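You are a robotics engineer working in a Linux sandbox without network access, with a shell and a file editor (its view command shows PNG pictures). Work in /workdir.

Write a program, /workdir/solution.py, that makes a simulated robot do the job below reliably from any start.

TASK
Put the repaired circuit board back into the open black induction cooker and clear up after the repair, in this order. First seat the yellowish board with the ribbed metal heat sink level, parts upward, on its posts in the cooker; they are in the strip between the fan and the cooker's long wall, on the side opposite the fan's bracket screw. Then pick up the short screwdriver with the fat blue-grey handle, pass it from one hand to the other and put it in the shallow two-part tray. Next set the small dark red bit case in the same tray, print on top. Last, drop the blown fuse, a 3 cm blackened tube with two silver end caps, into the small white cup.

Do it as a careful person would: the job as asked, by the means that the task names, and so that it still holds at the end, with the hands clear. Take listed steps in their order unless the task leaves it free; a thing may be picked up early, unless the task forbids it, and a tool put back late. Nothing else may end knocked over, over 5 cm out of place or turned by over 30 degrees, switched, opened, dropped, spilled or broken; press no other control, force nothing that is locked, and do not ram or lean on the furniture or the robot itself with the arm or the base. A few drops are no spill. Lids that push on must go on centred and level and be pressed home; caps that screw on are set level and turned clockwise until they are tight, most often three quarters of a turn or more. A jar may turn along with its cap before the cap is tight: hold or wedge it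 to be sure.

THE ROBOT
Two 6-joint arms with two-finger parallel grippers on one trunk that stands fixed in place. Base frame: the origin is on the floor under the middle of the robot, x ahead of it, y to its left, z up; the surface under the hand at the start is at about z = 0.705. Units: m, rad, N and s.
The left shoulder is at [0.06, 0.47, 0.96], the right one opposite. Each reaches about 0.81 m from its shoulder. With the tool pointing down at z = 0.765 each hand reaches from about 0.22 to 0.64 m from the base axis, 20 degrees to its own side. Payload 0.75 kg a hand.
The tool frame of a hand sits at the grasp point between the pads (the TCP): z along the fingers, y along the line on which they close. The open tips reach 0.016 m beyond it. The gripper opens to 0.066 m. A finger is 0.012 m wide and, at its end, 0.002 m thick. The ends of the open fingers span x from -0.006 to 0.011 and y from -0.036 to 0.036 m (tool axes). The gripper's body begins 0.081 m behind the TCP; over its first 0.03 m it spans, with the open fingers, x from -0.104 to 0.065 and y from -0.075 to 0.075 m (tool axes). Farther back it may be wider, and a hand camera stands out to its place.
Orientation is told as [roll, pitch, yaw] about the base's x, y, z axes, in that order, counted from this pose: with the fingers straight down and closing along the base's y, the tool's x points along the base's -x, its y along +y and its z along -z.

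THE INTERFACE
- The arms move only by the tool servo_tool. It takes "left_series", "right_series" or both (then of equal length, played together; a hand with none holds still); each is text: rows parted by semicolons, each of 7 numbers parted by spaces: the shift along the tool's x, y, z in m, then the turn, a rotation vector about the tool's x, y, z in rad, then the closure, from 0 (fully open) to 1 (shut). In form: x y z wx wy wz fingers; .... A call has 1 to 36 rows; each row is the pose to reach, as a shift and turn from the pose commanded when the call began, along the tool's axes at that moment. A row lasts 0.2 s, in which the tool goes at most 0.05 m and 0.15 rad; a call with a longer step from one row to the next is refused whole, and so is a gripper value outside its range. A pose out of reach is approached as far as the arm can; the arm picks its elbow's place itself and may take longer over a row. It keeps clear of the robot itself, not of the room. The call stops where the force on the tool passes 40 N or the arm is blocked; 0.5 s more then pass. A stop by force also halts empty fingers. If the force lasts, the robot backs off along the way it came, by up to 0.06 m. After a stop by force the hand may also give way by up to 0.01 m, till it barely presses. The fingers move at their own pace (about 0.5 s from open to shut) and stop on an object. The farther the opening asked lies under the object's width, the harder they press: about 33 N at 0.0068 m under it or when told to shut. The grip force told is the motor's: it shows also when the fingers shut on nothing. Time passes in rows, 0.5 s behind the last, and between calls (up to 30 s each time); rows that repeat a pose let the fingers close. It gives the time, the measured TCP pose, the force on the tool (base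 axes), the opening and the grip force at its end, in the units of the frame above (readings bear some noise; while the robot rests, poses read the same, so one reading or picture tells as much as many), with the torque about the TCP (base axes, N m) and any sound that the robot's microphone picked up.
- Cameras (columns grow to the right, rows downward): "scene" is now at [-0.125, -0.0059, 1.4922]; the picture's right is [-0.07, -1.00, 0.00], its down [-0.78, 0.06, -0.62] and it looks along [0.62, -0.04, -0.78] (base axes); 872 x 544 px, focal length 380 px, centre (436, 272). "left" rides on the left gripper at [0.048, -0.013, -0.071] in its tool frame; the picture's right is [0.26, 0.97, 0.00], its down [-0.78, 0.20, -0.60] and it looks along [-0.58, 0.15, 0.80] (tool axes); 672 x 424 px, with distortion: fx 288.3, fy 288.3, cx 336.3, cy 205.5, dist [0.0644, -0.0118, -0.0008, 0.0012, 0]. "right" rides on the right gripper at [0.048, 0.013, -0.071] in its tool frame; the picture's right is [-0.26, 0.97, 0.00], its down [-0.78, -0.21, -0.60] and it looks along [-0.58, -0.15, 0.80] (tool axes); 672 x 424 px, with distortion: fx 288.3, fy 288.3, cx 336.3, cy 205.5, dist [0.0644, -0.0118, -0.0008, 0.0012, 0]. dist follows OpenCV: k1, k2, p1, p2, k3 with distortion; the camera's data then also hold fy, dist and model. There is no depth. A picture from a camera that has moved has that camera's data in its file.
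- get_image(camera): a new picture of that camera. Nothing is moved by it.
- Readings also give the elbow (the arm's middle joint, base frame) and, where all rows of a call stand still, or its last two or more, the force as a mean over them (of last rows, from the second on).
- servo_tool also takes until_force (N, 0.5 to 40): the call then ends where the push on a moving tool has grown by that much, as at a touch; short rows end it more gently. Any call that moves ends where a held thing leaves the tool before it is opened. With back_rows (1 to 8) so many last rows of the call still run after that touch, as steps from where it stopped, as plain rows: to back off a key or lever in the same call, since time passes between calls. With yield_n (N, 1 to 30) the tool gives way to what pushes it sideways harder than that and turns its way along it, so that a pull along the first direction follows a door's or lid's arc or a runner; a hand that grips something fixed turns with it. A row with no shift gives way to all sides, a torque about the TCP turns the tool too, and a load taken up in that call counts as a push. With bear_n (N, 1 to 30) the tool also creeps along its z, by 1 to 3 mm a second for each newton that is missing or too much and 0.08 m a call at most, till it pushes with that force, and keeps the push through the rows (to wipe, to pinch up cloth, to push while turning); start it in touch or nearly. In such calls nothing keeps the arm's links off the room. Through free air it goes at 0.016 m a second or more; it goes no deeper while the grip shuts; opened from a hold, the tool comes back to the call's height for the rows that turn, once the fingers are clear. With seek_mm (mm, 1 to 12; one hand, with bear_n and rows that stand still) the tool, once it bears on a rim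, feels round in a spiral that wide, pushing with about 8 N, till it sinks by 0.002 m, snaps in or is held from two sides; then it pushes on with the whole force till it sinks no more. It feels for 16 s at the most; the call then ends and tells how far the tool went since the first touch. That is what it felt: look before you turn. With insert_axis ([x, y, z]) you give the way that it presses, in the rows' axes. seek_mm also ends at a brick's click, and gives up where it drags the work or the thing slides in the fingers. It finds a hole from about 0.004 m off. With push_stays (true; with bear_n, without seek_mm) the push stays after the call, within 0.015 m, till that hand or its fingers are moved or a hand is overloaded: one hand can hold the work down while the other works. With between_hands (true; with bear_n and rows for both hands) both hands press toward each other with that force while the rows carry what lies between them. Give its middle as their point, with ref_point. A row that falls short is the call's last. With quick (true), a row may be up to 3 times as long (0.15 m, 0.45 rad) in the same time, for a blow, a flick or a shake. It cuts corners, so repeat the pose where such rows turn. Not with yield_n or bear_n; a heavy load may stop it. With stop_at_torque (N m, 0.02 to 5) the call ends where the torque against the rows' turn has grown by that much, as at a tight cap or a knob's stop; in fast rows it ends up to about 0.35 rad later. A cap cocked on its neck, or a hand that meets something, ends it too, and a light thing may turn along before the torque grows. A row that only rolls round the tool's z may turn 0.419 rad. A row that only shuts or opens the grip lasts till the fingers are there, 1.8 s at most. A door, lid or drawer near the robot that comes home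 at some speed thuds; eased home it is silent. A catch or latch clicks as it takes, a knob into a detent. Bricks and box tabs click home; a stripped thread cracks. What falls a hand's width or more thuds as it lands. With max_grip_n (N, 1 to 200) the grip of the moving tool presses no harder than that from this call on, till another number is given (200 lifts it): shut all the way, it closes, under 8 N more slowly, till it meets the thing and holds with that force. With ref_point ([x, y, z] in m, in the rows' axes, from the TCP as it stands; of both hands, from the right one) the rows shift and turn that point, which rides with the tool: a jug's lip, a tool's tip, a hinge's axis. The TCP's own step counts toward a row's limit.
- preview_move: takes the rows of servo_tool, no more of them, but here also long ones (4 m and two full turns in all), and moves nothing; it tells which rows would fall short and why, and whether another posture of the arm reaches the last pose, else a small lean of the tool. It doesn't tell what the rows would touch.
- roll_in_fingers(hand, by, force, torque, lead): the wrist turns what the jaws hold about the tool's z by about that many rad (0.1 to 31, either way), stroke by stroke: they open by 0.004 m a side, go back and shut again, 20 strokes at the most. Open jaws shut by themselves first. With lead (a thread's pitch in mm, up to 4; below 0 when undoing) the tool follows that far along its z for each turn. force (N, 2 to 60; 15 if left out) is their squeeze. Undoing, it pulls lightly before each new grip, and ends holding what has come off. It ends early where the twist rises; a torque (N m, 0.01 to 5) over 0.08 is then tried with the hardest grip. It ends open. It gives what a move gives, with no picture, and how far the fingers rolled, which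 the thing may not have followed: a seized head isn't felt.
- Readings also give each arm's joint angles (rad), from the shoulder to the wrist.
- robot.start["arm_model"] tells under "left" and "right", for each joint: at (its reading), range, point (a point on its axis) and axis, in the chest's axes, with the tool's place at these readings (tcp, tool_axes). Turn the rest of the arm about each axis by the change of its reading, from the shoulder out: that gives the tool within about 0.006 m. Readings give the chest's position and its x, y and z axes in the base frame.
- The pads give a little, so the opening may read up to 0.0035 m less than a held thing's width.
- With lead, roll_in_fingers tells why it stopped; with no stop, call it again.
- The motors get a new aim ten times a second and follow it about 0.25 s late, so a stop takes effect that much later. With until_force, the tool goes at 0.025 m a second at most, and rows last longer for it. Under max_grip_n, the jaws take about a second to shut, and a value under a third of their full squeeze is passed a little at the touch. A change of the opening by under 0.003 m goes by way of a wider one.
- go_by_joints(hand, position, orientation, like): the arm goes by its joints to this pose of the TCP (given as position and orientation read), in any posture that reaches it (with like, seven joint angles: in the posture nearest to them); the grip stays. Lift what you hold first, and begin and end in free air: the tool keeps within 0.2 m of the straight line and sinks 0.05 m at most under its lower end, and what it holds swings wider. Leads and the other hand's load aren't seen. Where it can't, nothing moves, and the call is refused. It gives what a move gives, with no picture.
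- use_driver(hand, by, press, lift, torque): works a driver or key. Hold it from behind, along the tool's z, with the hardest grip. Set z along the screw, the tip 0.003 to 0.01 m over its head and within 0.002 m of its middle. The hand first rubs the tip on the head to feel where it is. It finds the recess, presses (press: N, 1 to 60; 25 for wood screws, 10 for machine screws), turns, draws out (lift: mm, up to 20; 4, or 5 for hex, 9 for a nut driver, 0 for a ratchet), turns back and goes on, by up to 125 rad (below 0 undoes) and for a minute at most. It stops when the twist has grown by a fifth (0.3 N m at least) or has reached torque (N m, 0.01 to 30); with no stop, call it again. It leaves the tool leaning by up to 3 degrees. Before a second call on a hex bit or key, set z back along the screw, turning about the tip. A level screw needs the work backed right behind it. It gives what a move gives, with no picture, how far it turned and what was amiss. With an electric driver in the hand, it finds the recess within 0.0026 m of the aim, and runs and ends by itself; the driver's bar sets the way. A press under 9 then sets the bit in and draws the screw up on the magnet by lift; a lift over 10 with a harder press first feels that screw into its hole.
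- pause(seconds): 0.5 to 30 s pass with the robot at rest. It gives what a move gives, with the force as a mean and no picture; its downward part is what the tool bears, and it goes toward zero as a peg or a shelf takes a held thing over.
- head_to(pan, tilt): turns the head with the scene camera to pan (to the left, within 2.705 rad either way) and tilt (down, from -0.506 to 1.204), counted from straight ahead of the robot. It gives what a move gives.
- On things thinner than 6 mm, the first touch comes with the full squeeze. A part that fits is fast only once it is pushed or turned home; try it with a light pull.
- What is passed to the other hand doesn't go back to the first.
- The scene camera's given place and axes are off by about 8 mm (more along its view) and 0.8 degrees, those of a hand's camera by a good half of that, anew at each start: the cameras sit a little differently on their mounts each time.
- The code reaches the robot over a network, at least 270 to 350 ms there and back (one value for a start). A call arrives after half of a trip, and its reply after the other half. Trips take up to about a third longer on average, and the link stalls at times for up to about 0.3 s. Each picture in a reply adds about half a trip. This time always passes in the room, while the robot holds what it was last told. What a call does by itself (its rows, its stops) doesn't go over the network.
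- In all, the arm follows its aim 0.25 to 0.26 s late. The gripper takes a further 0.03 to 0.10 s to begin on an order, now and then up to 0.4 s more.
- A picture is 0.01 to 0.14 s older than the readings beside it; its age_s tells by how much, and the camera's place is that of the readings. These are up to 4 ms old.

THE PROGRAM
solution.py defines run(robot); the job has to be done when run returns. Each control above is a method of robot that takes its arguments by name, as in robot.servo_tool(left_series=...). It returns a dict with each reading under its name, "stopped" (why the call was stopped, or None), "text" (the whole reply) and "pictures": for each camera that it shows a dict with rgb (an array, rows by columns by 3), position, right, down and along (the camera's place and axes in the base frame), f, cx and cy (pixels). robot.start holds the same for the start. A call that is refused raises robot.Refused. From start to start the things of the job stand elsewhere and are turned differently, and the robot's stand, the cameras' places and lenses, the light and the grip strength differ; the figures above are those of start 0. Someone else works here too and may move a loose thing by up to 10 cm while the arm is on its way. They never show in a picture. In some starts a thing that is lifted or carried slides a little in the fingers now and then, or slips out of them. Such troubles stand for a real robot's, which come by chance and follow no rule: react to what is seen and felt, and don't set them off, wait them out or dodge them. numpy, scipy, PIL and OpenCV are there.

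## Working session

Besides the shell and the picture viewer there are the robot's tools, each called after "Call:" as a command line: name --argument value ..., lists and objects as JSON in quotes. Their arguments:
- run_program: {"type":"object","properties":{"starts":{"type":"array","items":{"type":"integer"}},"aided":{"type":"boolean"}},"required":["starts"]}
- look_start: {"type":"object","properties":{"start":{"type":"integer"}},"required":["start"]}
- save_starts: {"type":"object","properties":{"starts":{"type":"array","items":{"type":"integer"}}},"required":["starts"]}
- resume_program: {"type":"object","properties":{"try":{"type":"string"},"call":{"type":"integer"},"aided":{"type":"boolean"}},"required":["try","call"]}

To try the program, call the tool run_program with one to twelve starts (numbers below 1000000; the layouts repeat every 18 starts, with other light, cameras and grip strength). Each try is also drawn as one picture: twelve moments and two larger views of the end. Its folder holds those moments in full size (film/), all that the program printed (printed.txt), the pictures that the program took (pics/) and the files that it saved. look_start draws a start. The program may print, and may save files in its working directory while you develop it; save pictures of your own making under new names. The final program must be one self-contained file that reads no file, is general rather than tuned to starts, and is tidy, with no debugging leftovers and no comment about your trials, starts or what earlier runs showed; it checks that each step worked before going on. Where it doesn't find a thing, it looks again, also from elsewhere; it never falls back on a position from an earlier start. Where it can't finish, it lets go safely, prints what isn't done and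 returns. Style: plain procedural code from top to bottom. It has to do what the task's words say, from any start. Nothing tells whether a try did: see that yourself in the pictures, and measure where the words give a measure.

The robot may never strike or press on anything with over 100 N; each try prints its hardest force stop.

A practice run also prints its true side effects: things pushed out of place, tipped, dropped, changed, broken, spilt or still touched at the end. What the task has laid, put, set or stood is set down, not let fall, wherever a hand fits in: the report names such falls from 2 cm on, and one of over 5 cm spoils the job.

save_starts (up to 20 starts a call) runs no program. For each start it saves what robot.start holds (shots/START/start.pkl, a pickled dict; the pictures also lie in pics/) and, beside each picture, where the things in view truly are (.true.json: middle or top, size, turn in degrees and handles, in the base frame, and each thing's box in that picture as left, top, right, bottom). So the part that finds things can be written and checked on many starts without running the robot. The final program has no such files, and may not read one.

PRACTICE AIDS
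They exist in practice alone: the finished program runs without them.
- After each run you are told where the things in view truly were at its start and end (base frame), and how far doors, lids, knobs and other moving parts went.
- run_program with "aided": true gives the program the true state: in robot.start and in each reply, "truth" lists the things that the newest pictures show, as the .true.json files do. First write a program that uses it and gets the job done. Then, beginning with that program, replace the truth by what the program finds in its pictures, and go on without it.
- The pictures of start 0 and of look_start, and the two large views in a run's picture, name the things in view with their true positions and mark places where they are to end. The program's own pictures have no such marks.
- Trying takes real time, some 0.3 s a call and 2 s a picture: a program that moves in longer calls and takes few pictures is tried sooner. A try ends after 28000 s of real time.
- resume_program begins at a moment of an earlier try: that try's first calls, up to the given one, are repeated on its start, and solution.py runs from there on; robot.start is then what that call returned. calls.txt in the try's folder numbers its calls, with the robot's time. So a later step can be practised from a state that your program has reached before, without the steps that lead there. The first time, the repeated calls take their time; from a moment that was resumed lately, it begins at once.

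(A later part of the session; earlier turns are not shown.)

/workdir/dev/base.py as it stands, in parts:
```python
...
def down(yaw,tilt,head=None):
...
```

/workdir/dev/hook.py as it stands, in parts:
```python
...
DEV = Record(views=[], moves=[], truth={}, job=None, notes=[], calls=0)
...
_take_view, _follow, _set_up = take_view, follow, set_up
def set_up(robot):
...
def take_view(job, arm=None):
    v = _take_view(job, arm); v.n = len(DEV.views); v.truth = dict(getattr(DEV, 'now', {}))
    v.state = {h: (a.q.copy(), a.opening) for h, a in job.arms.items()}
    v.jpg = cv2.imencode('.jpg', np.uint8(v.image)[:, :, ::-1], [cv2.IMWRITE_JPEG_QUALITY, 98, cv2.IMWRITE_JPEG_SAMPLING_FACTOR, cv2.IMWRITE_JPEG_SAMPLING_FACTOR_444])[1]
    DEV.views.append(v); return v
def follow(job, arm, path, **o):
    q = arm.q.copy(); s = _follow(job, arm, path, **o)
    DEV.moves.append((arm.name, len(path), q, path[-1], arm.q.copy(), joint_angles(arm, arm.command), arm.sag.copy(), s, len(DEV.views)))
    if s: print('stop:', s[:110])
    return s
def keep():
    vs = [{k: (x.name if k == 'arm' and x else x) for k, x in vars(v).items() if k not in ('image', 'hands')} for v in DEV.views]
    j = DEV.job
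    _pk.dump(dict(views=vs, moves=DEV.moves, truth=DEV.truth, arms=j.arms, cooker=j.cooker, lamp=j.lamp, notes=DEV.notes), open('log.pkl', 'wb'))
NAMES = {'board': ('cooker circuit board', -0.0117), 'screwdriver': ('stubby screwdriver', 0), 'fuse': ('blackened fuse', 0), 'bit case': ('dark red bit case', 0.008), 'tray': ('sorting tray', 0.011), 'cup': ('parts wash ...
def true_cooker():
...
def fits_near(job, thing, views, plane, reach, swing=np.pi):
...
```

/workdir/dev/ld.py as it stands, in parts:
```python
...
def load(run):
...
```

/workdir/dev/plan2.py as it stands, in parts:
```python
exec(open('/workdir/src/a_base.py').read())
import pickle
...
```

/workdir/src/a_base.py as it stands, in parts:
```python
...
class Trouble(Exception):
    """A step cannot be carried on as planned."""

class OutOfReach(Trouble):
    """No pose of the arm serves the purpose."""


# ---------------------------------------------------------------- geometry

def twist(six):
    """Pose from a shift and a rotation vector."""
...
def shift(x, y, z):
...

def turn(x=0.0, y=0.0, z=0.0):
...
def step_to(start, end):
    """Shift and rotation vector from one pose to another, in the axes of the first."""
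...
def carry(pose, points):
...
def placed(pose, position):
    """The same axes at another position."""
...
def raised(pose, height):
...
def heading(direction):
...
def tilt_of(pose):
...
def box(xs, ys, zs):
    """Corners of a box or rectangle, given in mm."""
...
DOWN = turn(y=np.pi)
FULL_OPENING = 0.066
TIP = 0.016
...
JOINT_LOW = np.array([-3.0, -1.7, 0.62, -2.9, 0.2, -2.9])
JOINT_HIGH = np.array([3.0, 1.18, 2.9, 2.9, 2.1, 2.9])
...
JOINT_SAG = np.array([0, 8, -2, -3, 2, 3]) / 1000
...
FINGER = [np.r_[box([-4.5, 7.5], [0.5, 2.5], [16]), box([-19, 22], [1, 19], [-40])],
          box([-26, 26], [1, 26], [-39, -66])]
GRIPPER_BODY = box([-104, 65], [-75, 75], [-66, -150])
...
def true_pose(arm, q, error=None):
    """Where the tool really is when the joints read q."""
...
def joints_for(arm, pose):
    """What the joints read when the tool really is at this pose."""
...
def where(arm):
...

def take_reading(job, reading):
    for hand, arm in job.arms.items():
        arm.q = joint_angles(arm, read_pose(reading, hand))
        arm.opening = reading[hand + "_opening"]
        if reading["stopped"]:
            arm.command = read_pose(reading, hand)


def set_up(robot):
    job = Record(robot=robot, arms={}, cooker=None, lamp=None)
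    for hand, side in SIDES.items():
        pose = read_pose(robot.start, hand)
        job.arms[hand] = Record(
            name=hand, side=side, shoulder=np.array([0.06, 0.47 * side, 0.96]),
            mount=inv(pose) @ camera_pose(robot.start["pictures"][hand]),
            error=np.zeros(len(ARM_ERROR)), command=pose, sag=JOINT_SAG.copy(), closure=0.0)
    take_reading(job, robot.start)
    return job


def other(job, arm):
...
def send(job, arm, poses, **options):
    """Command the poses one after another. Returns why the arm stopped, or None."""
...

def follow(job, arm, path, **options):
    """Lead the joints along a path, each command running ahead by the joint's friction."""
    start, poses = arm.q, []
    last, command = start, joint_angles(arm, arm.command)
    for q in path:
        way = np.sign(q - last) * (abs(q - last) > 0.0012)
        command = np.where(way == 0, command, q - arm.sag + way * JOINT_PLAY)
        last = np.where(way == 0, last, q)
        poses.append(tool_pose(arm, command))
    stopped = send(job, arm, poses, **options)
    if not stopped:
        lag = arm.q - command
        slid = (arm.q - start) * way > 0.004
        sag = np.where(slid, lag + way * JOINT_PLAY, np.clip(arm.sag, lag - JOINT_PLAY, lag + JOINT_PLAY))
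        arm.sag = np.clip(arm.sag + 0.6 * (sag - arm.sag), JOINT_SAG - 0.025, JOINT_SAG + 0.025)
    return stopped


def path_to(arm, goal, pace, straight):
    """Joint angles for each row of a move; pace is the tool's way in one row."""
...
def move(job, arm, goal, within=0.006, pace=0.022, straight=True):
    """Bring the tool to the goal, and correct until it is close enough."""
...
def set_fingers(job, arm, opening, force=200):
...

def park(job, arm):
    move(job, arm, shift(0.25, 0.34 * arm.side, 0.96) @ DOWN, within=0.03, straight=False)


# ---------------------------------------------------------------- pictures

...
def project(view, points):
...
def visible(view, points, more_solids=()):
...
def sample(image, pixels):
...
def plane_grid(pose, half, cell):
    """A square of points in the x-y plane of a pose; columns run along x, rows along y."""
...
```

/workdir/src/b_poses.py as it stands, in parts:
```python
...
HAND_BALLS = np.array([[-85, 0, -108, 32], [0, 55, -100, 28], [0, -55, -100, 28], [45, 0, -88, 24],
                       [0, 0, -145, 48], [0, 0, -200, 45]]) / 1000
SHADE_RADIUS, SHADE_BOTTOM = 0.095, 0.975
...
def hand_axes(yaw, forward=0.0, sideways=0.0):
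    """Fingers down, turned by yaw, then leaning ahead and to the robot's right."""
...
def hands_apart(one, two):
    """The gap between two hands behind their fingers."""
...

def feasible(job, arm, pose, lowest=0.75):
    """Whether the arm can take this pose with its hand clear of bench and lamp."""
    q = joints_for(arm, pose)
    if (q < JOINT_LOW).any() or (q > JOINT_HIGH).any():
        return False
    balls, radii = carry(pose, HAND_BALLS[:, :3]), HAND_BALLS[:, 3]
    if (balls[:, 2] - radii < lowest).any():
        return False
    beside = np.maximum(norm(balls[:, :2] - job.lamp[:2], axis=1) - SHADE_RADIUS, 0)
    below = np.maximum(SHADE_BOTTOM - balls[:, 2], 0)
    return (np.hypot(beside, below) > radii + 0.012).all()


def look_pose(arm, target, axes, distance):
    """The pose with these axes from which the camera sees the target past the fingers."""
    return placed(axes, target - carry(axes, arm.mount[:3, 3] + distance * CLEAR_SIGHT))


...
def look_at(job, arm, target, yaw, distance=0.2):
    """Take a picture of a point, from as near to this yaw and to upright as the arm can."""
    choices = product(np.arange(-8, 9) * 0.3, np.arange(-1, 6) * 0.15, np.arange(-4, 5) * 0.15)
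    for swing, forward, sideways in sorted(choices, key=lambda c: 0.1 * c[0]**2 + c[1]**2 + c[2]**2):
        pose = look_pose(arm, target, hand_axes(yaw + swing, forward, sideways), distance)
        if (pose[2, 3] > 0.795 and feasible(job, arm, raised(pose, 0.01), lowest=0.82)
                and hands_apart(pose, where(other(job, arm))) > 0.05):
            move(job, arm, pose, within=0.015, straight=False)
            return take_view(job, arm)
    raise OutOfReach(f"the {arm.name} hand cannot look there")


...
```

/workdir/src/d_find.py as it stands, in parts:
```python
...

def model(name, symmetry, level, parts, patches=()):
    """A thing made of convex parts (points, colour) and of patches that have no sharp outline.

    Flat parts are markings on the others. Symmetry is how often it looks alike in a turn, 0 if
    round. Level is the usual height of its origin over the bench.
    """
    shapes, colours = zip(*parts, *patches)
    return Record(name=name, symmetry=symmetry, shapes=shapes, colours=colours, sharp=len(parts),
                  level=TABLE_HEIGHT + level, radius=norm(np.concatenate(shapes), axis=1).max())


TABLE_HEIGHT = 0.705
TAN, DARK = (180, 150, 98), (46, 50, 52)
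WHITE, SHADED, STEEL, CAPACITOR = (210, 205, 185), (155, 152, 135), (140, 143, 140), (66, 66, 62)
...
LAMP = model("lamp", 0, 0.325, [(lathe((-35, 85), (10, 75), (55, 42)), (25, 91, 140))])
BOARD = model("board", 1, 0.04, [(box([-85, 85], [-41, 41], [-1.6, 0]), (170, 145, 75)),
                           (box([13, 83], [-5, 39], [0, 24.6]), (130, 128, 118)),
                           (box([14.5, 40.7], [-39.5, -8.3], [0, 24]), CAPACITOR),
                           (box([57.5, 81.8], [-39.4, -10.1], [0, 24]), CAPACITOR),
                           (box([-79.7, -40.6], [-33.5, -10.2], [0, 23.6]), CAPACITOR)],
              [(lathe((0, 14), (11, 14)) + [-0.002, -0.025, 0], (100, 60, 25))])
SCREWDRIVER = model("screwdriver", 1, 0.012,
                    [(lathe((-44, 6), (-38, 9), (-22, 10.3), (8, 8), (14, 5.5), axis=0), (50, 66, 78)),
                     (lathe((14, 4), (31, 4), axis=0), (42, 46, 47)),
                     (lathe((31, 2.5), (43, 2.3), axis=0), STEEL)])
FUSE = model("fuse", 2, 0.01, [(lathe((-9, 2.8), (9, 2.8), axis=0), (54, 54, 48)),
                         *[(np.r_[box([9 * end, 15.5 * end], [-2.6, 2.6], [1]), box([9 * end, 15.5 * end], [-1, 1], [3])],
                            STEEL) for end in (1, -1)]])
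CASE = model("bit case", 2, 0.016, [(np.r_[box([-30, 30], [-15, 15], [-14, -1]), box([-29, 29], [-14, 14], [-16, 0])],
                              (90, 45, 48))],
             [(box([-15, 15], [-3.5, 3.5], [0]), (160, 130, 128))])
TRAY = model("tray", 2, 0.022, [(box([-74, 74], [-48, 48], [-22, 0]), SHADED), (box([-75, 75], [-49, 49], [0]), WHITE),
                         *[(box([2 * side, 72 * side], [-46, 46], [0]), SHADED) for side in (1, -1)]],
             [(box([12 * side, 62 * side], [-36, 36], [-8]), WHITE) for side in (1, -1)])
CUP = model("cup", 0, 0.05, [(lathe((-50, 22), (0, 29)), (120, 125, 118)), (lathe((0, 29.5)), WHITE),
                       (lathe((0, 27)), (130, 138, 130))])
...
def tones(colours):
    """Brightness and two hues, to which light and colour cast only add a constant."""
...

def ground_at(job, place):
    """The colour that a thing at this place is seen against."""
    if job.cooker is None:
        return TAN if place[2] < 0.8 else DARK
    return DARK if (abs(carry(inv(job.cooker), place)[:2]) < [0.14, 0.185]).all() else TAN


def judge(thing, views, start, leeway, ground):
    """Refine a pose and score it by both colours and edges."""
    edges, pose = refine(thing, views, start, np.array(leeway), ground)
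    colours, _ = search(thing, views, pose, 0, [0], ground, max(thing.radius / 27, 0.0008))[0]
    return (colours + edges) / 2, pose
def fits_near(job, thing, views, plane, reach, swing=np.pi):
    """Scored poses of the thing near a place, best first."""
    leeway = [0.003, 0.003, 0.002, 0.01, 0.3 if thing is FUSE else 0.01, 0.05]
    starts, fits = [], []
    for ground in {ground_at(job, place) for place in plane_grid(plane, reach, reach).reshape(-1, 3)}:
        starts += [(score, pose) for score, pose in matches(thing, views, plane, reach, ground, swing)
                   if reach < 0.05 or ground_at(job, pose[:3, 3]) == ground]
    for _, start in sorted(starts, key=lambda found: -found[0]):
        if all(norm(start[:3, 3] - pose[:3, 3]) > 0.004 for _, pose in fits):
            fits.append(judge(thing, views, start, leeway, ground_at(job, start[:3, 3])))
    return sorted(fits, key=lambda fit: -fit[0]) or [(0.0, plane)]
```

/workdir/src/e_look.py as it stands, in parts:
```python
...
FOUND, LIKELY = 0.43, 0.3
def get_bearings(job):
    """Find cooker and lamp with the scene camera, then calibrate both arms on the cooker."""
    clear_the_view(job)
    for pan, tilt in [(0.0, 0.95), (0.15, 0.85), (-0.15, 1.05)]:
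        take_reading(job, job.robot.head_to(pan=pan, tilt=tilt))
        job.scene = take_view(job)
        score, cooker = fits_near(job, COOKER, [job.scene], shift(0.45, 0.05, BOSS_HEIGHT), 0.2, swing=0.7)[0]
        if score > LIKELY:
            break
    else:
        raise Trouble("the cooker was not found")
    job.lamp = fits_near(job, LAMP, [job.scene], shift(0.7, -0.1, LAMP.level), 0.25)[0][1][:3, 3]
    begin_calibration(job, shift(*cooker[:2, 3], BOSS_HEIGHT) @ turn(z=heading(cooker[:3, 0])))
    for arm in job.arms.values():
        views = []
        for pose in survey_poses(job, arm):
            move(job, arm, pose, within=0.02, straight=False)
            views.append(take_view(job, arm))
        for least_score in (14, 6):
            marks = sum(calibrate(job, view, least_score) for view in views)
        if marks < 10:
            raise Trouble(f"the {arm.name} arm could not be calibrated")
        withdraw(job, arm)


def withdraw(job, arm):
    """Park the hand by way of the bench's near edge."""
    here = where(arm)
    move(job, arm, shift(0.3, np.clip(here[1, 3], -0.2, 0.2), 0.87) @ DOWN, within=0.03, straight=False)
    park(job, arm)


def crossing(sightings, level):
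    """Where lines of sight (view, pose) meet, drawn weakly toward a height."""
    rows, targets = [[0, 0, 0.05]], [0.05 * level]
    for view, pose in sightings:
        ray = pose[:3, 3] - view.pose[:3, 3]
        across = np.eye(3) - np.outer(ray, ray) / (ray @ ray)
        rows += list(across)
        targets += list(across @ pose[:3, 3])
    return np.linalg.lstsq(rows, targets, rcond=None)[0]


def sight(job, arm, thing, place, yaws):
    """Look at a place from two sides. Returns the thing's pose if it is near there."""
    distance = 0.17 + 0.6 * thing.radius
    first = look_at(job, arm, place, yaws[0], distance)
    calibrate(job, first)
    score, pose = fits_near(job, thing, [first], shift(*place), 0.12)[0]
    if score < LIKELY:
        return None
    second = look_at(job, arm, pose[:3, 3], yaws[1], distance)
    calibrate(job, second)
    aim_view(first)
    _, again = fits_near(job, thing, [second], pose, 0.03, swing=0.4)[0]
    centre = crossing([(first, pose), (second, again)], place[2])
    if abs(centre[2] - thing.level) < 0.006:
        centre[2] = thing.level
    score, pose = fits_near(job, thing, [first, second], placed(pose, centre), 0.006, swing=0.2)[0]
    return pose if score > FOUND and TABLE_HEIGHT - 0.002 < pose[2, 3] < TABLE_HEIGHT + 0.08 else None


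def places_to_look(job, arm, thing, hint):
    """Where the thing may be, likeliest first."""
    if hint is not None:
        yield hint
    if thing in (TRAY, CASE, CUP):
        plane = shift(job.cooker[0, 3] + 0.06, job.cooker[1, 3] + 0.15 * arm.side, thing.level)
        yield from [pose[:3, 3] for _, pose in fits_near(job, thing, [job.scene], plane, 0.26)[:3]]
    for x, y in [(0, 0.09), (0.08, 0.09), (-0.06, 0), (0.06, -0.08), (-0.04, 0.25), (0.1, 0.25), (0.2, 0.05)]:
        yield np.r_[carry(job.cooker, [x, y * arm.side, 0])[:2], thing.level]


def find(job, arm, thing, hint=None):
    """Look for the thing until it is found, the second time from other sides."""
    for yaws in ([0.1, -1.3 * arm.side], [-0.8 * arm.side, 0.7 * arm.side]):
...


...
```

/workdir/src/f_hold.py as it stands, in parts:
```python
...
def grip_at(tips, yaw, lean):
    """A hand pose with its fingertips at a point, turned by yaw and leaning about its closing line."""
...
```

View /workdir/dev/v.png

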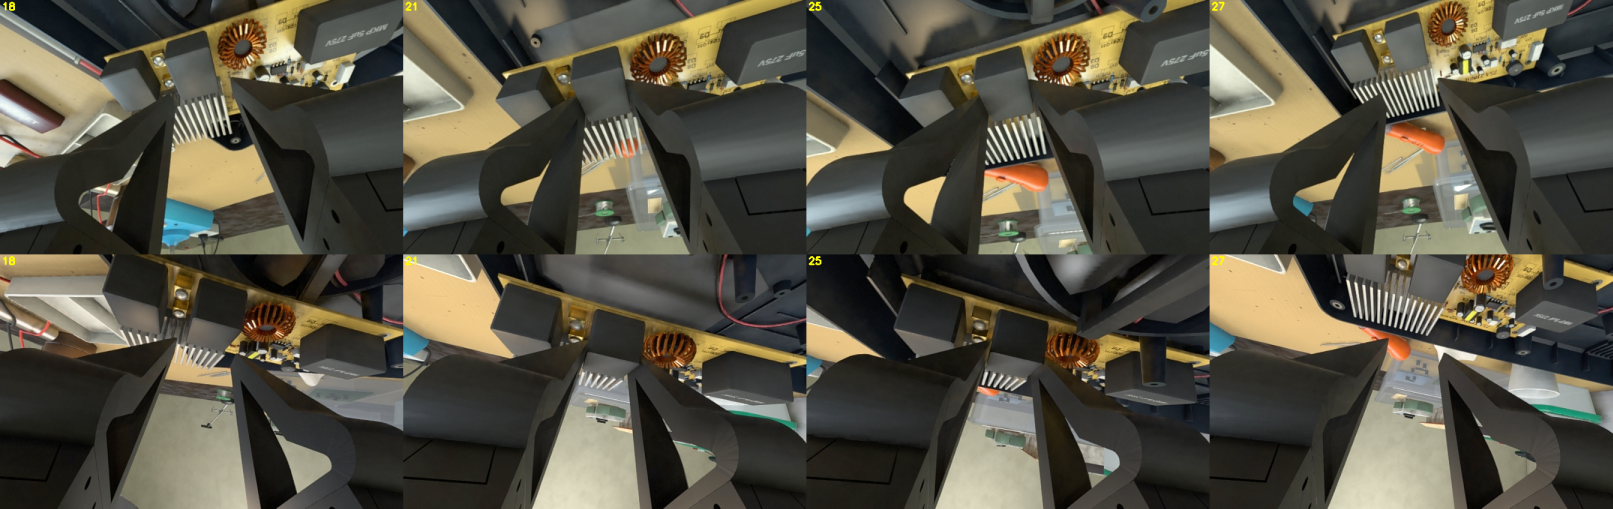

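```bash
cd /workdir; cat > dev/h1.py <<'EOF'
exec(open('/workdir/dev/ld.py').read())
job,V,d=load('009_start0'); L,R=job.arms['left'],job.arms['right']
def pts(pose,op):
    out=[]
    for part in FINGER:
        for s in (1,-1):
            P=carry(pose,(part+[0,op/2,0])*[1,s,1]); out+=[a+(b-a)*t for a in P for b in P for t in np.linspace(0,1,12)]
    B=carry(pose,GRIPPER_BODY); return np.array(out),np.array([a+(b-a)*t for a in B for b in B for t in np.linspace(0,1,20)])
from scipy.spatial import cKDTree
gl=grip_at([0.002,0,-0.006],0,0)
for roll in (0.9,1.05,1.2,1.35):
  for pitch in (0,0.25,0.5):
    gr=grip_at([-0.026+0.009*np.sin(pitch),0,-0.009],0,pitch); a,b=turn(x=-roll)@gl,turn(x=roll)@gr
    g=[cKDTree(pts(a,o1)[0]).query(pts(b,o2)[0])[0].min() for o1,o2 in ((0.016,0.04),(0.034,0.02))]+[cKDTree(pts(a,0.02)[1]).query(pts(b,0.02)[1])[0].min(),hands_apart(a,b)]
    ok=[]
    for x,z,yaw in product((0.3,0.34,0.38,0.42),(0.8,0.84),(-0.3,0,0.3)):
        S=shift(x,0.0,z)@turn(z=yaw)
        if all(feasible(job,arm,p@shift(0,0,-k),0.78) for arm,p in ((L,S@a),(R,S@b)) for k in (0,0.07)): ok.append('%.2f/%.2f/%.1f'%(x,z,yaw))
    print(roll,pitch,np.array(g)*1e3,len(ok),*ok[:8])
S=shift(0.34,0,0.83)
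for p in (0,0.25,0.5): print(joints_for(L,S@turn(x=-1.1)@gl),joints_for(R,S@turn(x=1.1)@grip_at([-0.026,0,-0.009],0,p)))
EOF
python dev/h1.py
```

```text
0.9 0 [ 3.07  2.93 23.58 49.41] 22 0.30/0.80/-0.3 0.30/0.80/0.0 0.30/0.80/0.3 0.30/0.84/-0.3 0.30/0.84/0.0 0.30/0.84/0.3 0.34/0.80/-0.3 0.34/0.80/0.0
0.9 0.25 [ 5.94  8.25 18.73 56.88] 21 0.30/0.80/-0.3 0.30/0.80/0.0 0.30/0.80/0.3 0.30/0.84/-0.3 0.30/0.84/0.0 0.30/0.84/0.3 0.34/0.80/-0.3 0.34/0.80/0.0
0.9 0.5 [ 6.92 11.69 17.1  64.79] 20 0.30/0.80/-0.3 0.30/0.80/0.0 0.30/0.80/0.3 0.30/0.84/-0.3 0.30/0.84/0.0 0.30/0.84/0.3 0.34/0.80/-0.3 0.34/0.80/0.0
1.05 0 [ 5.49  5.47 54.65 80.41] 11 0.30/0.84/-0.3 0.30/0.84/0.0 0.30/0.84/0.3 0.34/0.84/-0.3 0.34/0.84/0.0 0.34/0.84/0.3 0.38/0.84/-0.3 0.38/0.84/0.0
1.05 0.25 [ 6.49  9.62 47.5  85.33] 10 0.30/0.84/-0.3 0.30/0.84/0.0 0.30/0.84/0.3 0.34/0.84/-0.3 0.34/0.84/0.0 0.34/0.84/0.3 0.38/0.84/0.0 0.38/0.84/0.3
1.05 0.5 [ 5.7  11.66 42.22 89.07] 9 0.30/0.84/-0.3 0.30/0.84/0.0 0.30/0.84/0.3 0.34/0.84/-0.3 0.34/0.84/0.3 0.38/0.84/-0.3 0.38/0.84/0.3 0.42/0.84/-0.3
1.2 0 [  7.62   8.06  84.54 108.79] 11 0.30/0.84/-0.3 0.30/0.84/0.0 0.30/0.84/0.3 0.34/0.84/-0.3 0.34/0.84/0.0 0.34/0.84/0.3 0.38/0.84/-0.3 0.38/0.84/0.0
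1.2 0.25 [  7.14  10.54  75.73 112.12] 9 0.30/0.84/-0.3 0.30/0.84/0.0 0.30/0.84/0.3 0.34/0.84/0.0 0.34/0.84/0.3 0.38/0.84/0.0 0.38/0.84/0.3 0.42/0.84/0.0
1.2 0.5 [  5.71  11.61  67.07 113.04] 8 0.30/0.84/-0.3 0.30/0.84/0.3 0.34/0.84/-0.3 0.34/0.84/0.3 0.38/0.84/-0.3 0.38/0.84/0.3 0.42/0.84/-0.3 0.42/0.84/0.3
1.35 0 [  9.57   9.54 112.54 133.72] 12 0.30/0.84/-0.3 0.30/0.84/0.0 0.30/0.84/0.3 0.34/0.84/-0.3 0.34/0.84/0.0 0.34/0.84/0.3 0.38/0.84/-0.3 0.38/0.84/0.0
1.35 0.25 [  7.81  11.4  102.29 133.4 ] 8 0.30/0.84/0.0 0.30/0.84/0.3 0.34/0.84/0.0 0.34/0.84/0.3 0.38/0.84/0.0 0.38/0.84/0.3 0.42/0.84/0.0 0.42/0.84/0.3
1.35 0.5 [  6.74  10.71  90.11 121.33] 0
[-0.77  0.61  1.9  -2.01  0.75  0.94] [ 0.86  0.59  1.98  2.03  0.74 -1.05]
[-0.77  0.61  1.9  -2.01  0.75  0.94] [ 0.98  0.55  2.1   2.63  0.66 -1.5 ]
[-0.77  0.61  1.9  -2.01  0.75  0.94] [ 1.13  0.56  2.13 -3.02  0.72 -1.93]
```

```bash
cd /workdir; python - <<'EOF'
s=open('src/a_base.py').read()
s=s.replace('''class OutOfReach(Trouble):
    """No pose of the arm serves the purpose."""
''','''class OutOfReach(Trouble):
    """No pose of the arm serves the purpose."""


class Setback(Trouble):
    """A thing has been moved, missed or lost; its step begins afresh."""
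''')
s=s.replace("job = Record(robot=robot, arms={}, cooker=None, lamp=None)","job = Record(robot=robot, arms={}, cooker=None, lamp=None, last_seen={})")
s=s.replace("sag=JOINT_SAG.copy(), closure=0.0)","sag=JOINT_SAG.copy(), closure=0.0, load=None)")
s=s.replace('''        take_reading(job, reading)
        if reading["stopped"]:
            return reading["stopped"]
''','''        take_reading(job, reading)
        if arm.load and arm.opening < arm.load.least_opening:
            thing, arm.load = arm.load.thing, None
            job.last_seen[thing.name] = placed(np.eye(4), np.r_[where(arm)[:2, 3], thing.level])
            raise Setback(f"the {thing.name} slipped out of the {arm.name} hand")
        if reading["stopped"]:
            return reading["stopped"]
''')
s=s.replace("def follow(job, arm, path, **options):","def follow(job, arm, path, free=True):").replace("stopped = send(job, arm, poses, **options)\n    if not stopped:","stopped = send(job, arm, poses)\n    if free and not stopped:")
a=s.index("def park(");b=s.index("# ---------------------------------------------------------------- pictures")
s=s[:a]+'''def touch_down(job, arm, goal):
    """A short slow move that may end in touch, and so is not corrected."""
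    follow(job, arm, path_to(arm, goal, 0.003, True), free=False)


'''+s[b:]
open('src/a_base.py','w').write(s)

s=open('src/b_poses.py').read()
a=s.index('def feasible'); b=s.index('def look_pose')
s=s[:a]+'''def clear_of_lamp(job, pose, margin):
    if job.lamp is None:
        return True
    balls = carry(pose, HAND_BALLS[:, :3])
    beside = np.maximum(norm(balls[:, :2] - job.lamp[:2], axis=1) - SHADE_RADIUS, 0)
    below = np.maximum(SHADE_BOTTOM - balls[:, 2], 0)
    return (np.hypot(beside, below) > HAND_BALLS[:, 3] + margin).all()


def feasible(job, arm, pose, lowest=0.75):
    """Whether the arm can take this pose with its hand clear of bench and lamp."""
    q = joints_for(arm, pose)
    heights = carry(pose, HAND_BALLS[:, :3])[:, 2] - HAND_BALLS[:, 3]
    return (JOINT_LOW < q).all() and (q < JOINT_HIGH).all() and heights.min() > lowest and clear_of_lamp(job, pose, 0.012)


def travel(job, arm, goal, within=0.02):
    """Go through free air by the joints, on a detour where the hand would dip or brush the lamp."""
    start, end = arm.q, joints_for(arm, goal)
    floor = min(where(arm)[2, 3], goal[2, 3], 0.82) - 0.006
    for back, up in sorted(product([0, 0.03, 0.06, 0.1], [0, 0.02, 0.05]), key=sum):
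        middle = shift(-back, 0, up) @ true_pose(arm, (start + end) / 2)
        via = joints_for(arm, middle) if back or up else (start + end) / 2
        poses = [true_pose(arm, q) for q in np.r_[np.linspace(start, via, 8), np.linspace(via, end, 8)]]
        if all(pose[2, 3] > floor and clear_of_lamp(job, pose, 0.004) for pose in poses[1:]):
            if back or up:
                move(job, arm, middle, within=0.03, straight=False)
            break
    move(job, arm, goal, within, straight=False)


def park(job, arm):
    goal = shift(0.25, 0.34 * arm.side, 0.96) @ DOWN
    if norm(step_to(where(arm), goal)[:3]) > 0.05:
        travel(job, arm, goal, within=0.03)


'''+s[b:]
s=s.replace('''            move(job, arm, pose, within=0.015, straight=False)
''','''            travel(job, arm, pose)
''')
open('src/b_poses.py','w').write(s)

s=open('src/e_look.py').read()
a=s.index('def withdraw'); b=s.index('def crossing'); s=s[:a]+s[b:]
s=s.replace("withdraw(job, arm)","park(job, arm)").replace("move(job, arm, pose, within=0.02, straight=False)","travel(job, arm, pose)")
s=s.replace('''def places_to_look(job, arm, thing, hint):
    """Where the thing may be, likeliest first."""
    if hint is not None:
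        yield hint
''','''def places_to_look(job, arm, thing):
    """Where the thing may be, likeliest first."""
    if thing.name in job.last_seen:
        yield job.last_seen[thing.name][:3, 3]
''')
a=s.index('def find(')
s=s[:a]+'''def find(job, arm, thing):
    """Look for the thing until it is found, the second time from other sides."""
    park(job, other(job, arm))
    if not arm.load and arm.closure:
        set_fingers(job, arm, FULL_OPENING)
    for yaws in ([0.1, -1.3 * arm.side], [-0.8 * arm.side, 0.7 * arm.side]):
        for place in places_to_look(job, arm, thing):
            try:
                pose = sight(job, arm, thing, place, yaws)
            except OutOfReach:
                continue
            if pose is not None:
                job.last_seen[thing.name] = pose
                return pose
    raise Trouble(f"the {thing.name} was not found")


def confirm(job, arm, thing):
    """Look from where the hand is whether the thing is still in its place. Returns its pose afresh."""
    score, pose = fits_near(job, thing, [take_view(job, arm)], job.last_seen[thing.name], 0.008, swing=0.2)[0]
    if score < LIKELY:
        raise Setback(f"the {thing.name} is no longer where it was")
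    job.last_seen[thing.name] = pose
    return pose
'''
s=s.replace('''    return pose if score > FOUND''','''    job.views = [first, second]
    return pose if score > FOUND''')
open('src/e_look.py','w').write(s)

s=open('src/d_find.py').read()
s=s.replace('''    return DARK if (abs(carry(inv(job.cooker), place)[:2]) < [0.14, 0.185]).all() else TAN
''','''    return DARK if (abs(carry(inv(job.cooker), place)[:2]) < [0.14, 0.185]).all() else TAN


def in_tray(job, place):
    tray = job.last_seen.get(TRAY.name)
    return tray is not None and (abs(carry(inv(tray), place)[:2]) < [0.072, 0.046]).all()
''')
s=s.replace("def ground_at(job, place):","def ground_at(job, thing, place):").replace("ground_at(job, place) for","ground_at(job, thing, place) for").replace("ground_at(job, pose[","ground_at(job, thing, pose[").replace("ground_at(job, start[","ground_at(job, thing, start[")
s=s.replace('''        return TAN if place[2] < 0.8 else DARK
''','''        return DARK if thing is LAMP else TAN
    if thing is not TRAY and in_tray(job, place):
        return WHITE
''')
s=s.replace("    leeway = [0.003, 0.003, 0.002, 0.01, 0.3 if thing is FUSE else 0.01, 0.05]\n","    leeway = [0.003, 0.003, 0.002, *thing.wobble, 0.05]\n")
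s=s.replace("def model(name, symmetry, level, parts, patches=()):","def model(name, symmetry, level, parts, patches=(), wobble=(0.005, 0.005)):").replace("level=TABLE_HEIGHT + level, ","level=TABLE_HEIGHT + level, wobble=wobble, ")
s=s.replace("(100, 60, 25))])","(100, 60, 25))], wobble=(0.05, 0.05))").replace("(43, 2.3), axis=0), STEEL)])","(43, 2.3), axis=0), STEEL)], wobble=(0.001, 0.03))").replace("STEEL) for end in (1, -1)]])","STEEL) for end in (1, -1)]], wobble=(0.001, 0.3))")
s=s.replace("Level is the usual height of its origin over the bench.","Level is the usual height of its origin over the bench, wobble its likely tilt about x and y.")
open('src/d_find.py','w').write(s)
EOF
cat > src/f_hold.py <<'EOF'


# ---------------------------------------------------------------- taking hold and letting go

def grip_at(tips, yaw, lean):
    """A hand pose with its fingertips at a point, turned by yaw and leaning about its closing line."""
    return shift(*tips) @ turn(z=yaw) @ DOWN @ turn(y=-lean) @ shift(0, 0, -TIP)


def workable(job, arm, pose):
    """Whether the hand can come down to this pose from above."""
    return feasible(job, arm, pose) and feasible(job, arm, raised(pose, 0.055))


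def take_hold(job, arm, thing, grip, width, force=200):
    set_fingers(job, arm, 0, force)
    least = max(width - 0.006, 0.0015)
    if not least < arm.opening < width + 0.004:
        raise Setback(f"the {arm.name} hand missed the {thing.name}")
    arm.load = Record(thing=thing, pose=inv(grip), least_opening=least)


def pick(job, arm, thing, grip, width, opening, force=200):
    """Close the hand on a thing, at a grip given in the thing's frame, looking on the way down."""
    pose = job.last_seen[thing.name]
    set_fingers(job, arm, opening)
    travel(job, arm, raised(pose @ grip, 0.055), within=0.006)
    pose = confirm(job, arm, thing)
    move(job, arm, raised(pose @ grip, 0.022), within=0.003, pace=0.012)
    pose = confirm(job, arm, thing)
    move(job, arm, raised(pose @ grip, 0.007), within=0.0013, pace=0.008)
    touch_down(job, arm, pose @ grip)
    take_hold(job, arm, thing, grip, width, force)


def carry_to(job, arm, pose, **options):
    """Bring the held thing to a pose."""
    move(job, arm, pose @ inv(arm.load.pose), **options)


def lift(job, arm, height):
    move(job, arm, raised(where(arm), height), within=0.01, pace=0.01)


def let_go(job, arm, wider):
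    """Open the fingers by so much and draw them back."""
    if arm.load:
        job.last_seen[arm.load.thing.name] = where(arm) @ arm.load.pose
    arm.load = None
    set_fingers(job, arm, arm.opening + wider)
    move(job, arm, where(arm) @ shift(0, 0, -0.025), pace=0.008)
    lift(job, arm, 0.03)


def finger_points(opening):
    """Points along the edges of the fingers' ends, in the tool's axes."""
    edges = np.linspace(FINGER[0][:4], FINGER[0][4:], 15)[:11].reshape(-1, 3) + [0, opening / 2, 0]
    return np.r_[edges, edges * [1, -1, 1]]


# ---------------------------------------------------------------- room on the bench and in the tray

CELL = 0.001
TRAY_FLOOR = -0.019


def clutter(views, plane, half, background):
    """Which cells round a pose's origin differ from the colour that most background cells have."""
    grid = plane_grid(plane, half, CELL)
    odd, shown = np.zeros((2, *grid.shape[:2]))
    for view in views:
        seen, picture = visible(view, grid), tones(sample(view.image, project(view, grid)))
        if (seen & background).any():
            change = picture - np.median(picture[seen & background], axis=0)
            odd += seen & ((change[..., 0] < -0.55) | (change[..., 2] > 0.7))
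            shown += seen
    return odd > 0.4 * np.maximum(shown, 1)


def room_map(free):
    """For each cell the distance to the nearest one that is not free; negative inside those."""
    inside, outside = [cv2.distanceTransform(np.uint8(cells), cv2.DIST_L2, 5) for cells in (free, ~free)]
    return (inside - outside) * CELL


def room_at(room, points):
    cells = np.clip(np.round(points[..., :2] / CELL).astype(int) + len(room) // 2, 0, len(room) - 1)
    return room[cells[..., 1], cells[..., 0]]


def survey_tray(job, arm):
    """Find the tray, and map the room between its walls and beside what lies in or over it."""
    tray = find(job, arm, TRAY)
    x, y, _ = np.moveaxis(abs(plane_grid(np.eye(4), 0.11, CELL)), 2, 0)
    inside = (0.002 < x) & (x < 0.072) & (y < 0.046)
    taken = clutter(job.views, tray @ shift(0, 0, -0.003), 0.11, inside) & inside
    taken = cv2.morphologyEx(np.uint8(taken), cv2.MORPH_OPEN, np.ones((2, 2))) > 0
    job.tray_room = room_map(inside), room_map(~taken)


def tray_places(job, arm, thing, grips, rolls, opening):
    """Ways to lay a thing in the tray, best first, each as its pose in the tray's frame and the grip."""
    tray, (walls, others) = job.last_seen[TRAY.name], job.tray_room
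    corners = np.concatenate(thing.shapes)
    body = np.concatenate([corners * share for share in (1, 0.66, 0.33)])
    spots = box(np.r_[-57:-16:2, 17:58:2], np.arange(-24, 25, 2), [0])
    ways = []
    for grip, roll, yaw in product(grips, rolls, np.arange(36) * np.pi / 18):
        pose = turn(z=yaw) @ turn(x=roll)
        fingers = carry(pose @ grip, finger_points(opening))
        height = TRAY_FLOOR - min(corners[:, 2].min(), fingers[:, 2].min() - 0.001)
        if not workable(job, arm, tray @ raised(pose, height) @ grip):
            continue
        points = spots[:, None] + np.r_[carry(pose, body), fingers[fingers[:, 2] + height < 0.004]]
        same_side = (np.sign(points[..., 0]) == np.sign(spots[:, :1])).all(1)
        merit = (np.minimum(room_at(walls, points).min(1), 0.007) * 2 - 0.05 * ~same_side
                 + np.minimum(room_at(others, points).min(1), 0.006) + room_at(walls, spots) / 50)
        place = shift(*spots[merit.argmax()][:2], height) @ pose
        if workable(job, arm, tray @ place @ grip):
            ways.append((merit.max() - 0.012 * tilt_of(pose @ grip @ DOWN)**2 - 0.008 * roll**2, place, grip))
    if not ways:
        raise OutOfReach(f"the {arm.name} hand cannot reach the tray")
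    return [way[1:] for way in sorted(ways, key=lambda way: -way[0])]


def lay_in_tray(job, arm, rolls):
    """Set the held thing down in the tray, which is sought again if it has been moved."""
    thing = arm.load.thing
    for _ in range(4):
        place, _ = tray_places(job, arm, thing, [inv(arm.load.pose)], rolls, arm.opening + 0.008)[0]
        travel(job, arm, raised(job.last_seen[TRAY.name] @ place, 0.055) @ inv(arm.load.pose), within=0.006)
        try:
            goal = confirm(job, arm, TRAY) @ place
        except Setback:
            survey_tray(job, arm)
            continue
        carry_to(job, arm, raised(goal, 0.028), within=0.002, pace=0.012)
        take_view(job, arm)
        carry_to(job, arm, raised(goal, 0.006), within=0.0015, pace=0.008)
        touch_down(job, arm, raised(goal, -0.001) @ inv(arm.load.pose))
        take_view(job, arm)
        let_go(job, arm, 0.008)
        take_view(job, arm)
        return
    raise Trouble("the tray does not stay in place")
EOF
cat > src/g_steps.py <<'EOF'


# ---------------------------------------------------------------- the steps
# Each step looks first. It returns True if its thing is in place, and otherwise has one go at it.

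# The board on its posts, in the cooker's frame, with the heat sink toward the fan's end.
SEAT = shift(0.0855, -0.072, -0.0184) @ turn(z=-np.pi / 2)


def board_grip(job, pose, seat):
    """An arm and a grip on the middle capacitor that serve both where the board is and on its posts."""
    for lean, hand in product(np.arange(0.1, 0.8, 0.05), ("right", "left")):
        arm, grip = job.arms[hand], grip_at([0.0276, -0.017, 0.013], np.pi / 2, lean)
        if workable(job, arm, pose @ grip) and workable(job, arm, seat @ grip):
            return arm, grip
    raise OutOfReach("the board is out of reach")


def feel_board(job, arm):
    """Measure how the board lies in the hand."""
    take_reading(job, job.robot.pause(seconds=0.5))
    score, pose = judge(BOARD, [take_view(job, arm)], where(arm) @ arm.load.pose, [0.003] * 3 + [0.05] * 3, DARK)
    if score > LIKELY:
        arm.load.pose = inv(where(arm)) @ pose


def seat_board(job):
    pose = find(job, job.board_arm, BOARD)
    seat = job.cooker @ SEAT
    miss = step_to(seat, pose)
    if (abs(miss) < [0.006, 0.006, 0.003, 0.04, 0.025, 0.06]).all():
        return True
    arm, grip = board_grip(job, pose, seat)
    job.board_arm = arm
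    park(job, other(job, arm))
    pick(job, arm, BOARD, grip, 0.026, 0.036)
    lift(job, arm, max(seat[2, 3] + 0.05 - pose[2, 3], 0.015))
    for height, within in [(0.05, 0.003), (0.036, 0.0015), (0.02, 0.0012), (0.006, 0.0012)]:
        carry_to(job, arm, raised(seat, height), within=within, pace=0.008)
        feel_board(job, arm)
    touch_down(job, arm, raised(seat, -0.002) @ inv(arm.load.pose))
    let_go(job, arm, 0.008)
    return False


def handover_pose(job, grip):
    """Where the screwdriver is passed on: the left hand's pose, and the right one's for this grip."""
    left, right = job.arms["left"], job.arms["right"]
    for yaw, x, z in product([0.15, 0.35, -0.05, 0.55], [0.37, 0.33, 0.41], [0.825, 0.85]):
        pose = shift(x, 0.02, z) @ turn(z=yaw)
        giver, taker = pose @ turn(x=-1.15) @ inv(left.load.pose), pose @ turn(x=1.15) @ grip
        if all(feasible(job, arm, hand @ shift(0, 0, -back), lowest=0.775)
               for arm, hand in ((left, giver), (right, taker)) for back in (0, 0.07)):
            return giver, taker
    raise OutOfReach("the hands cannot meet")


def hand_over(job, grip):
    left, right = job.arms["left"], job.arms["right"]
    giver, taker = handover_pose(job, grip)
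    set_fingers(job, right, 0.04)
    travel(job, left, giver, within=0.003)
    travel(job, right, taker @ shift(0, 0, -0.09), within=0.006)
    for back in (0.06, 0.03, 0):
        take_view(job, right), take_view(job, left)
        taker = where(left) @ left.load.pose @ turn(x=2.3) @ grip
        move(job, right, taker @ shift(0, 0, -back), within=0.0015 + back / 20, pace=0.01)
    take_hold(job, right, SCREWDRIVER, grip, 0.02)
    take_view(job, right)
    left.load = None
    set_fingers(job, left, 0.036)
    move(job, left, where(left) @ shift(0, 0, -0.08), within=0.01, pace=0.012)
    take_view(job, right), take_view(job, left)
    park(job, left)


def stow_screwdriver(job):
    left, right = job.arms["left"], job.arms["right"]
    if job.passed:
        return in_tray(job, find(job, right, SCREWDRIVER)[:3, 3])
    survey_tray(job, right)
    rolls = np.arange(-3, 4) * 0.15
    grips = [grip_at([-0.027 + 0.009 * np.sin(lean), 0, -0.009], 0, lean) for lean in np.arange(5) * 0.13]
    _, second_grip = tray_places(job, right, SCREWDRIVER, grips, rolls, 0.028)[0]
    pose = find(job, left, SCREWDRIVER)
    pick(job, left, SCREWDRIVER, grip_at([0.003, 0, -0.006], 0, 0), 0.016, 0.032)
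    take_view(job, left)
    carry_to(job, left, raised(pose @ shift(0.012, 0, 0), 0.006), pace=0.004)
    lift(job, left, 0.07)
    take_view(job, left)
    hand_over(job, second_grip)
    job.passed = True
    lay_in_tray(job, right, rolls)
    return False


def stow_case(job):
    arm = job.arms["right"]
    pose = find(job, arm, CASE)
    if in_tray(job, pose[:3, 3]):
        return True
    survey_tray(job, arm)
    grips = [grip_at([0.006 * np.sin(lean), 0, -0.011], yaw, lean) for lean in np.arange(5) * 0.13 for yaw in (0, np.pi)]
    grips = [grip for grip in grips if workable(job, arm, pose @ grip)]
    _, grip = tray_places(job, arm, CASE, grips, [0], 0.038)[0]
    pick(job, arm, CASE, grip, 0.03, 0.042)
    lift(job, arm, 0.06)
    take_view(job, arm)
    lay_in_tray(job, arm, [0])
    return False


def cup_pose(job, arm):
    """The hand's pose that holds the fuse lowest in the cup, clear of its wall."""
    cup = job.last_seen[CUP.name][:3, 3]
    points = np.r_[finger_points(0.014), carry(arm.load.pose, np.concatenate(FUSE.shapes))]
    ways = []
    for yaw, forward, sideways in product(np.arange(-5, 3) * 0.3, np.arange(8) * 0.1, [0, 0.15, 0.3]):
        axes = hand_axes(yaw * arm.side, forward, sideways * arm.side)
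        for depth in np.arange(0.025, -0.015, -0.005):
            turned = carry(axes, points) - [0, 0, depth]
            low = turned[turned[:, 2] < 0.003]
            middle = (low.min(0) + low.max(0)) / 2 * [1, 1, 0]
            if (norm((low - middle)[:, :2], axis=1) < 0.022 + 0.14 * low[:, 2]).all():
                pose = placed(axes, cup - middle - [0, 0, depth])
                if workable(job, arm, pose):
                    ways.append((depth - 0.01 * (forward**2 + sideways**2) - 0.001 * abs(yaw + 0.6), pose))
                break
    if not ways:
        raise OutOfReach("the cup is out of reach")
    return max(ways, key=lambda way: way[0])[1]


def bin_fuse(job):
    arm = job.arms["left"]
    find(job, arm, CUP)
    pose = find(job, arm, FUSE)
    along = 0.004 * np.sign(pose[2, 0]) if abs(pose[2, 0]) > 0.12 else 0
    grips = [grip_at([along, 0, -0.0035], yaw, lean) for lean in (0, 0.15, -0.15, 0.3) for yaw in (0, np.pi)]
    grip = min((grip for grip in grips if workable(job, arm, pose @ grip)),
               key=lambda grip: abs(joints_for(arm, pose @ grip)[5]))
    pick(job, arm, FUSE, grip, 0.006, 0.015, force=15)
    take_view(job, arm)
    lift(job, arm, 0.075)
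    take_view(job, arm)
    travel(job, arm, raised(cup_pose(job, arm), 0.06), within=0.005)
    confirm(job, arm, CUP)
    goal = cup_pose(job, arm)
    move(job, arm, raised(goal, 0.04), within=0.002)
    move(job, arm, goal, within=0.002, pace=0.008)
    take_view(job, arm)
    let_go(job, arm, 0.008)
    take_view(job, arm)
    set_fingers(job, arm, FULL_OPENING)
    for yaw in (-2.7, -1.3, 0):
        look_at(job, arm, job.last_seen[CUP.name][:3, 3] - [0, 0, 0.03], yaw, 0.17)
    return True
EOF
cat > src/h_run.py <<'EOF'


# ---------------------------------------------------------------- the job

STEPS = [(seat_board, "seating the board"), (stow_screwdriver, "passing the screwdriver into the tray"),
         (stow_case, "setting the bit case in the tray"), (bin_fuse, "dropping the fuse into the cup")]


def see_through(job, step):
    """Repeat a step until it finds its work done."""
    for _ in range(6):
        try:
            if step(job):
                return
        except Setback as setback:
            print(f"Starting the step again: {setback}.")
            for arm in job.arms.values():
                if not arm.load and where(arm)[2, 3] < 0.8:
                    let_go(job, arm, 0.006)
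    raise Trouble("it did not work in six goes")


def run(robot):
    job = set_up(robot)
    job.board_arm, job.passed = job.arms["right"], False
    get_bearings(job)
    for step, name in STEPS:
        see_through(job, step)
    for arm in job.arms.values():
        park(job, arm)
EOF
cat > dev/full.py <<'EOF'
_run, _see, _take_hold, _tray_places = run, see_through, take_hold, tray_places
T0 = _time.time()
def see_through(job, step):
    print('== %s v%d %.0fs cpu %.0f' % (step.__name__, len(DEV.views), _time.time() - T0, _time.process_time())); _see(job, step)
def take_hold(job, arm, thing, grip, width, force=200):
    try: _take_hold(job, arm, thing, grip, width, force)
    finally: print(' hold', arm.name[0], thing.name, 'v%d open %.1f' % (len(DEV.views), arm.opening * 1e3))
def tray_places(job, arm, thing, grips, rolls, opening):
    W = _tray_places(job, arm, thing, grips, rolls, opening); p, g = W[0]; DEV.notes.append(('place', thing.name, job.tray_room, p, g, opening))
    print(' place', '%.0f %.0f %.0f yaw %.0f roll %.2f lean %.2f' % (*p[:3, 3] * 1e3, np.degrees(heading(p[:3, 0])), np.arcsin(p[2, 1]), tilt_of(g @ DOWN))); return W
def run(robot):
    DEV.loud = 1
    try: _run(robot); take_view(DEV.job)
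    except Trouble as e: print('TROUBLE', e); take_view(DEV.job)
    finally: keep(); print('%.0fs cpu %.0f' % (_time.time() - T0, _time.process_time()))
EOF
python - <<'EOF'
s=open('/workdir/dev/hook.py').read()
s=s.replace("def follow(job, arm, path, **o):\n    q = arm.q.copy(); s = _follow(job, arm, path, **o)","def follow(job, arm, path, free=True):\n    q = arm.q.copy(); s = _follow(job, arm, path, free)")
s=s.replace("v.state = {h:","v.loads = {h: (a.load.thing.name, a.load.pose.copy()) for h, a in job.arms.items() if a.load}; v.errors = {h: a.error.copy() for h, a in job.arms.items()}; v.cooker = job.cooker\n    v.state = {h:")
s=s.replace("    j = DEV.job\n","    j = DEV.job\n    for a in j.arms.values(): a.load = None\n").replace("notes=DEV.notes)","notes=DEV.notes, last=j.last_seen, true=true_cooker())")
open('/workdir/dev/hook.py','w').write(s)
EOF
cat > dev/p1.py <<'EOF'
exec(open('/workdir/dev/ld.py').read())
import json
job,V,d=load('009_start0'); L,R=job.arms['left'],job.arms['right']; job.last_seen={}
x,y,_=np.moveaxis(abs(plane_grid(np.eye(4),0.11,CELL)),2,0); inside=(0.002<x)&(x<0.072)&(y<0.046); job.tray_room=room_map(inside),room_map(x<1)
for s in range(18):
    T={}
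    for f in glob.glob(f'/workdir/shots/{s}/pics/*.true.json'):
        for t in json.load(open(f))['things']: T[t['name']]=t
    c=np.array(T['cooker circuit board']['centre'])-[0.048,-0.113,0]; job.lamp=c+[0.207,-0.316,0.3]
    P=lambda n,dz: shift(*T[n]['centre'])@shift(0,0,dz)@turn(z=np.radians(T[n]['yaw']))
    job.last_seen={'tray':P('sorting tray',0.011),'cup':P('parts washing cup',0.025)}; t=time.time(); o='%2d'%s
    def show(th,p,g,op):
        pts=np.r_[carry(p,np.concatenate(th.shapes)),[q for q in carry(p@g,finger_points(op)) if q[2]<0.004]]
        return ' | %3.0f %3.0f %3.0f yaw %4.0f roll %5.2f lean %.2f room %.0f'%(*p[:3,3]*1e3,np.degrees(heading((job.last_seen['tray']@p)[:3,0])),np.arcsin(p[2,1]),tilt_of(g@DOWN),1e3*room_at(job.tray_room[0],pts).min())
    try:
        grips=[grip_at([-0.027+0.009*np.sin(l),0,-0.009],0,l) for l in np.arange(5)*0.13]
        p,g=tray_places(job,R,SCREWDRIVER,grips,np.arange(-3,4)*0.15,0.028)[0]; o+=show(SCREWDRIVER,p,g,0.028)
        L.load=Record(pose=inv(grip_at([0.003,0,-0.006],0,0))); handover_pose(job,g)
        pose=P('dark red bit case',0.008); grips=[grip_at([0.006*np.sin(l),0,-0.011],yaw,l) for l in np.arange(5)*0.13 for yaw in (0,np.pi)]
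        p,g=tray_places(job,R,CASE,[g for g in grips if workable(job,R,pose@g)],[0],0.038)[0]; o+=show(CASE,p,g,0.038)
        L.load=Record(pose=inv(grip_at([-0.004,0,-0.0035],0,0))); q=cup_pose(job,L); o+=' | cup %.0f lean %.2f'%(1e3*(q[2,3]-0.755),tilt_of(q@DOWN))
        o+=' %s'%workable(job,L,P('stubby screwdriver',0)@grip_at([0.003,0,-0.006],0,0))
    except Trouble as e: o+=' '+str(e)
    print(o,'%.0fs'%(time.time()-t))
EOF
python dev/p1.py
```

```text
Still running in the background as job /tmp/bash_jobs.1000/ada24a06831f (pid 2058).
```

```bash
cat /tmp/bash_jobs.1000/ada24a06831f/stdout /tmp/bash_jobs.1000/ada24a06831f/stderr; top -bn1 | head -12
```

```text
top - 18:22:00 up  1:35,  0 users,  load average: 1.28, 1.00, 0.76
Tasks: 76 total, 2 running, 74 sleep, 0 d-sleep, 0 stopped, 0 zombie
%Cpu(s): 47.3 us,  1.8 sy,  0.0 ni, 34.5 id,  0.0 wa,  0.0 hi,  0.0 si, 16.4 st 
MiB Mem :   3987.3 total,   3404.4 free,    546.5 used,    254.2 buff/cache     
MiB Swap:      0.0 total,      0.0 free,      0.0 used.   3440.7 avail Mem 

  PID USER      PR  NI    VIRT    RES    SHR S  %CPU  %MEM     TIME+ COMMAND
 2067 agent     20   0  648844 252520  53276 R  89.4   6.2   8:53.15 python3.13
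    1 root      10 -10   67488  13236   9980 S   0.0   0.3   0:28.51 process_a+
    2 root      20   0       0      0      0 S   0.0   0.0   0:00.00 kthreadd
    3 root      20   0       0      0      0 S   0.0   0.0   0:00.00 pool_work+
    4 root       0 -20       0      0      0 I   0.0   0.0   0:00.00 kworker/R+
```

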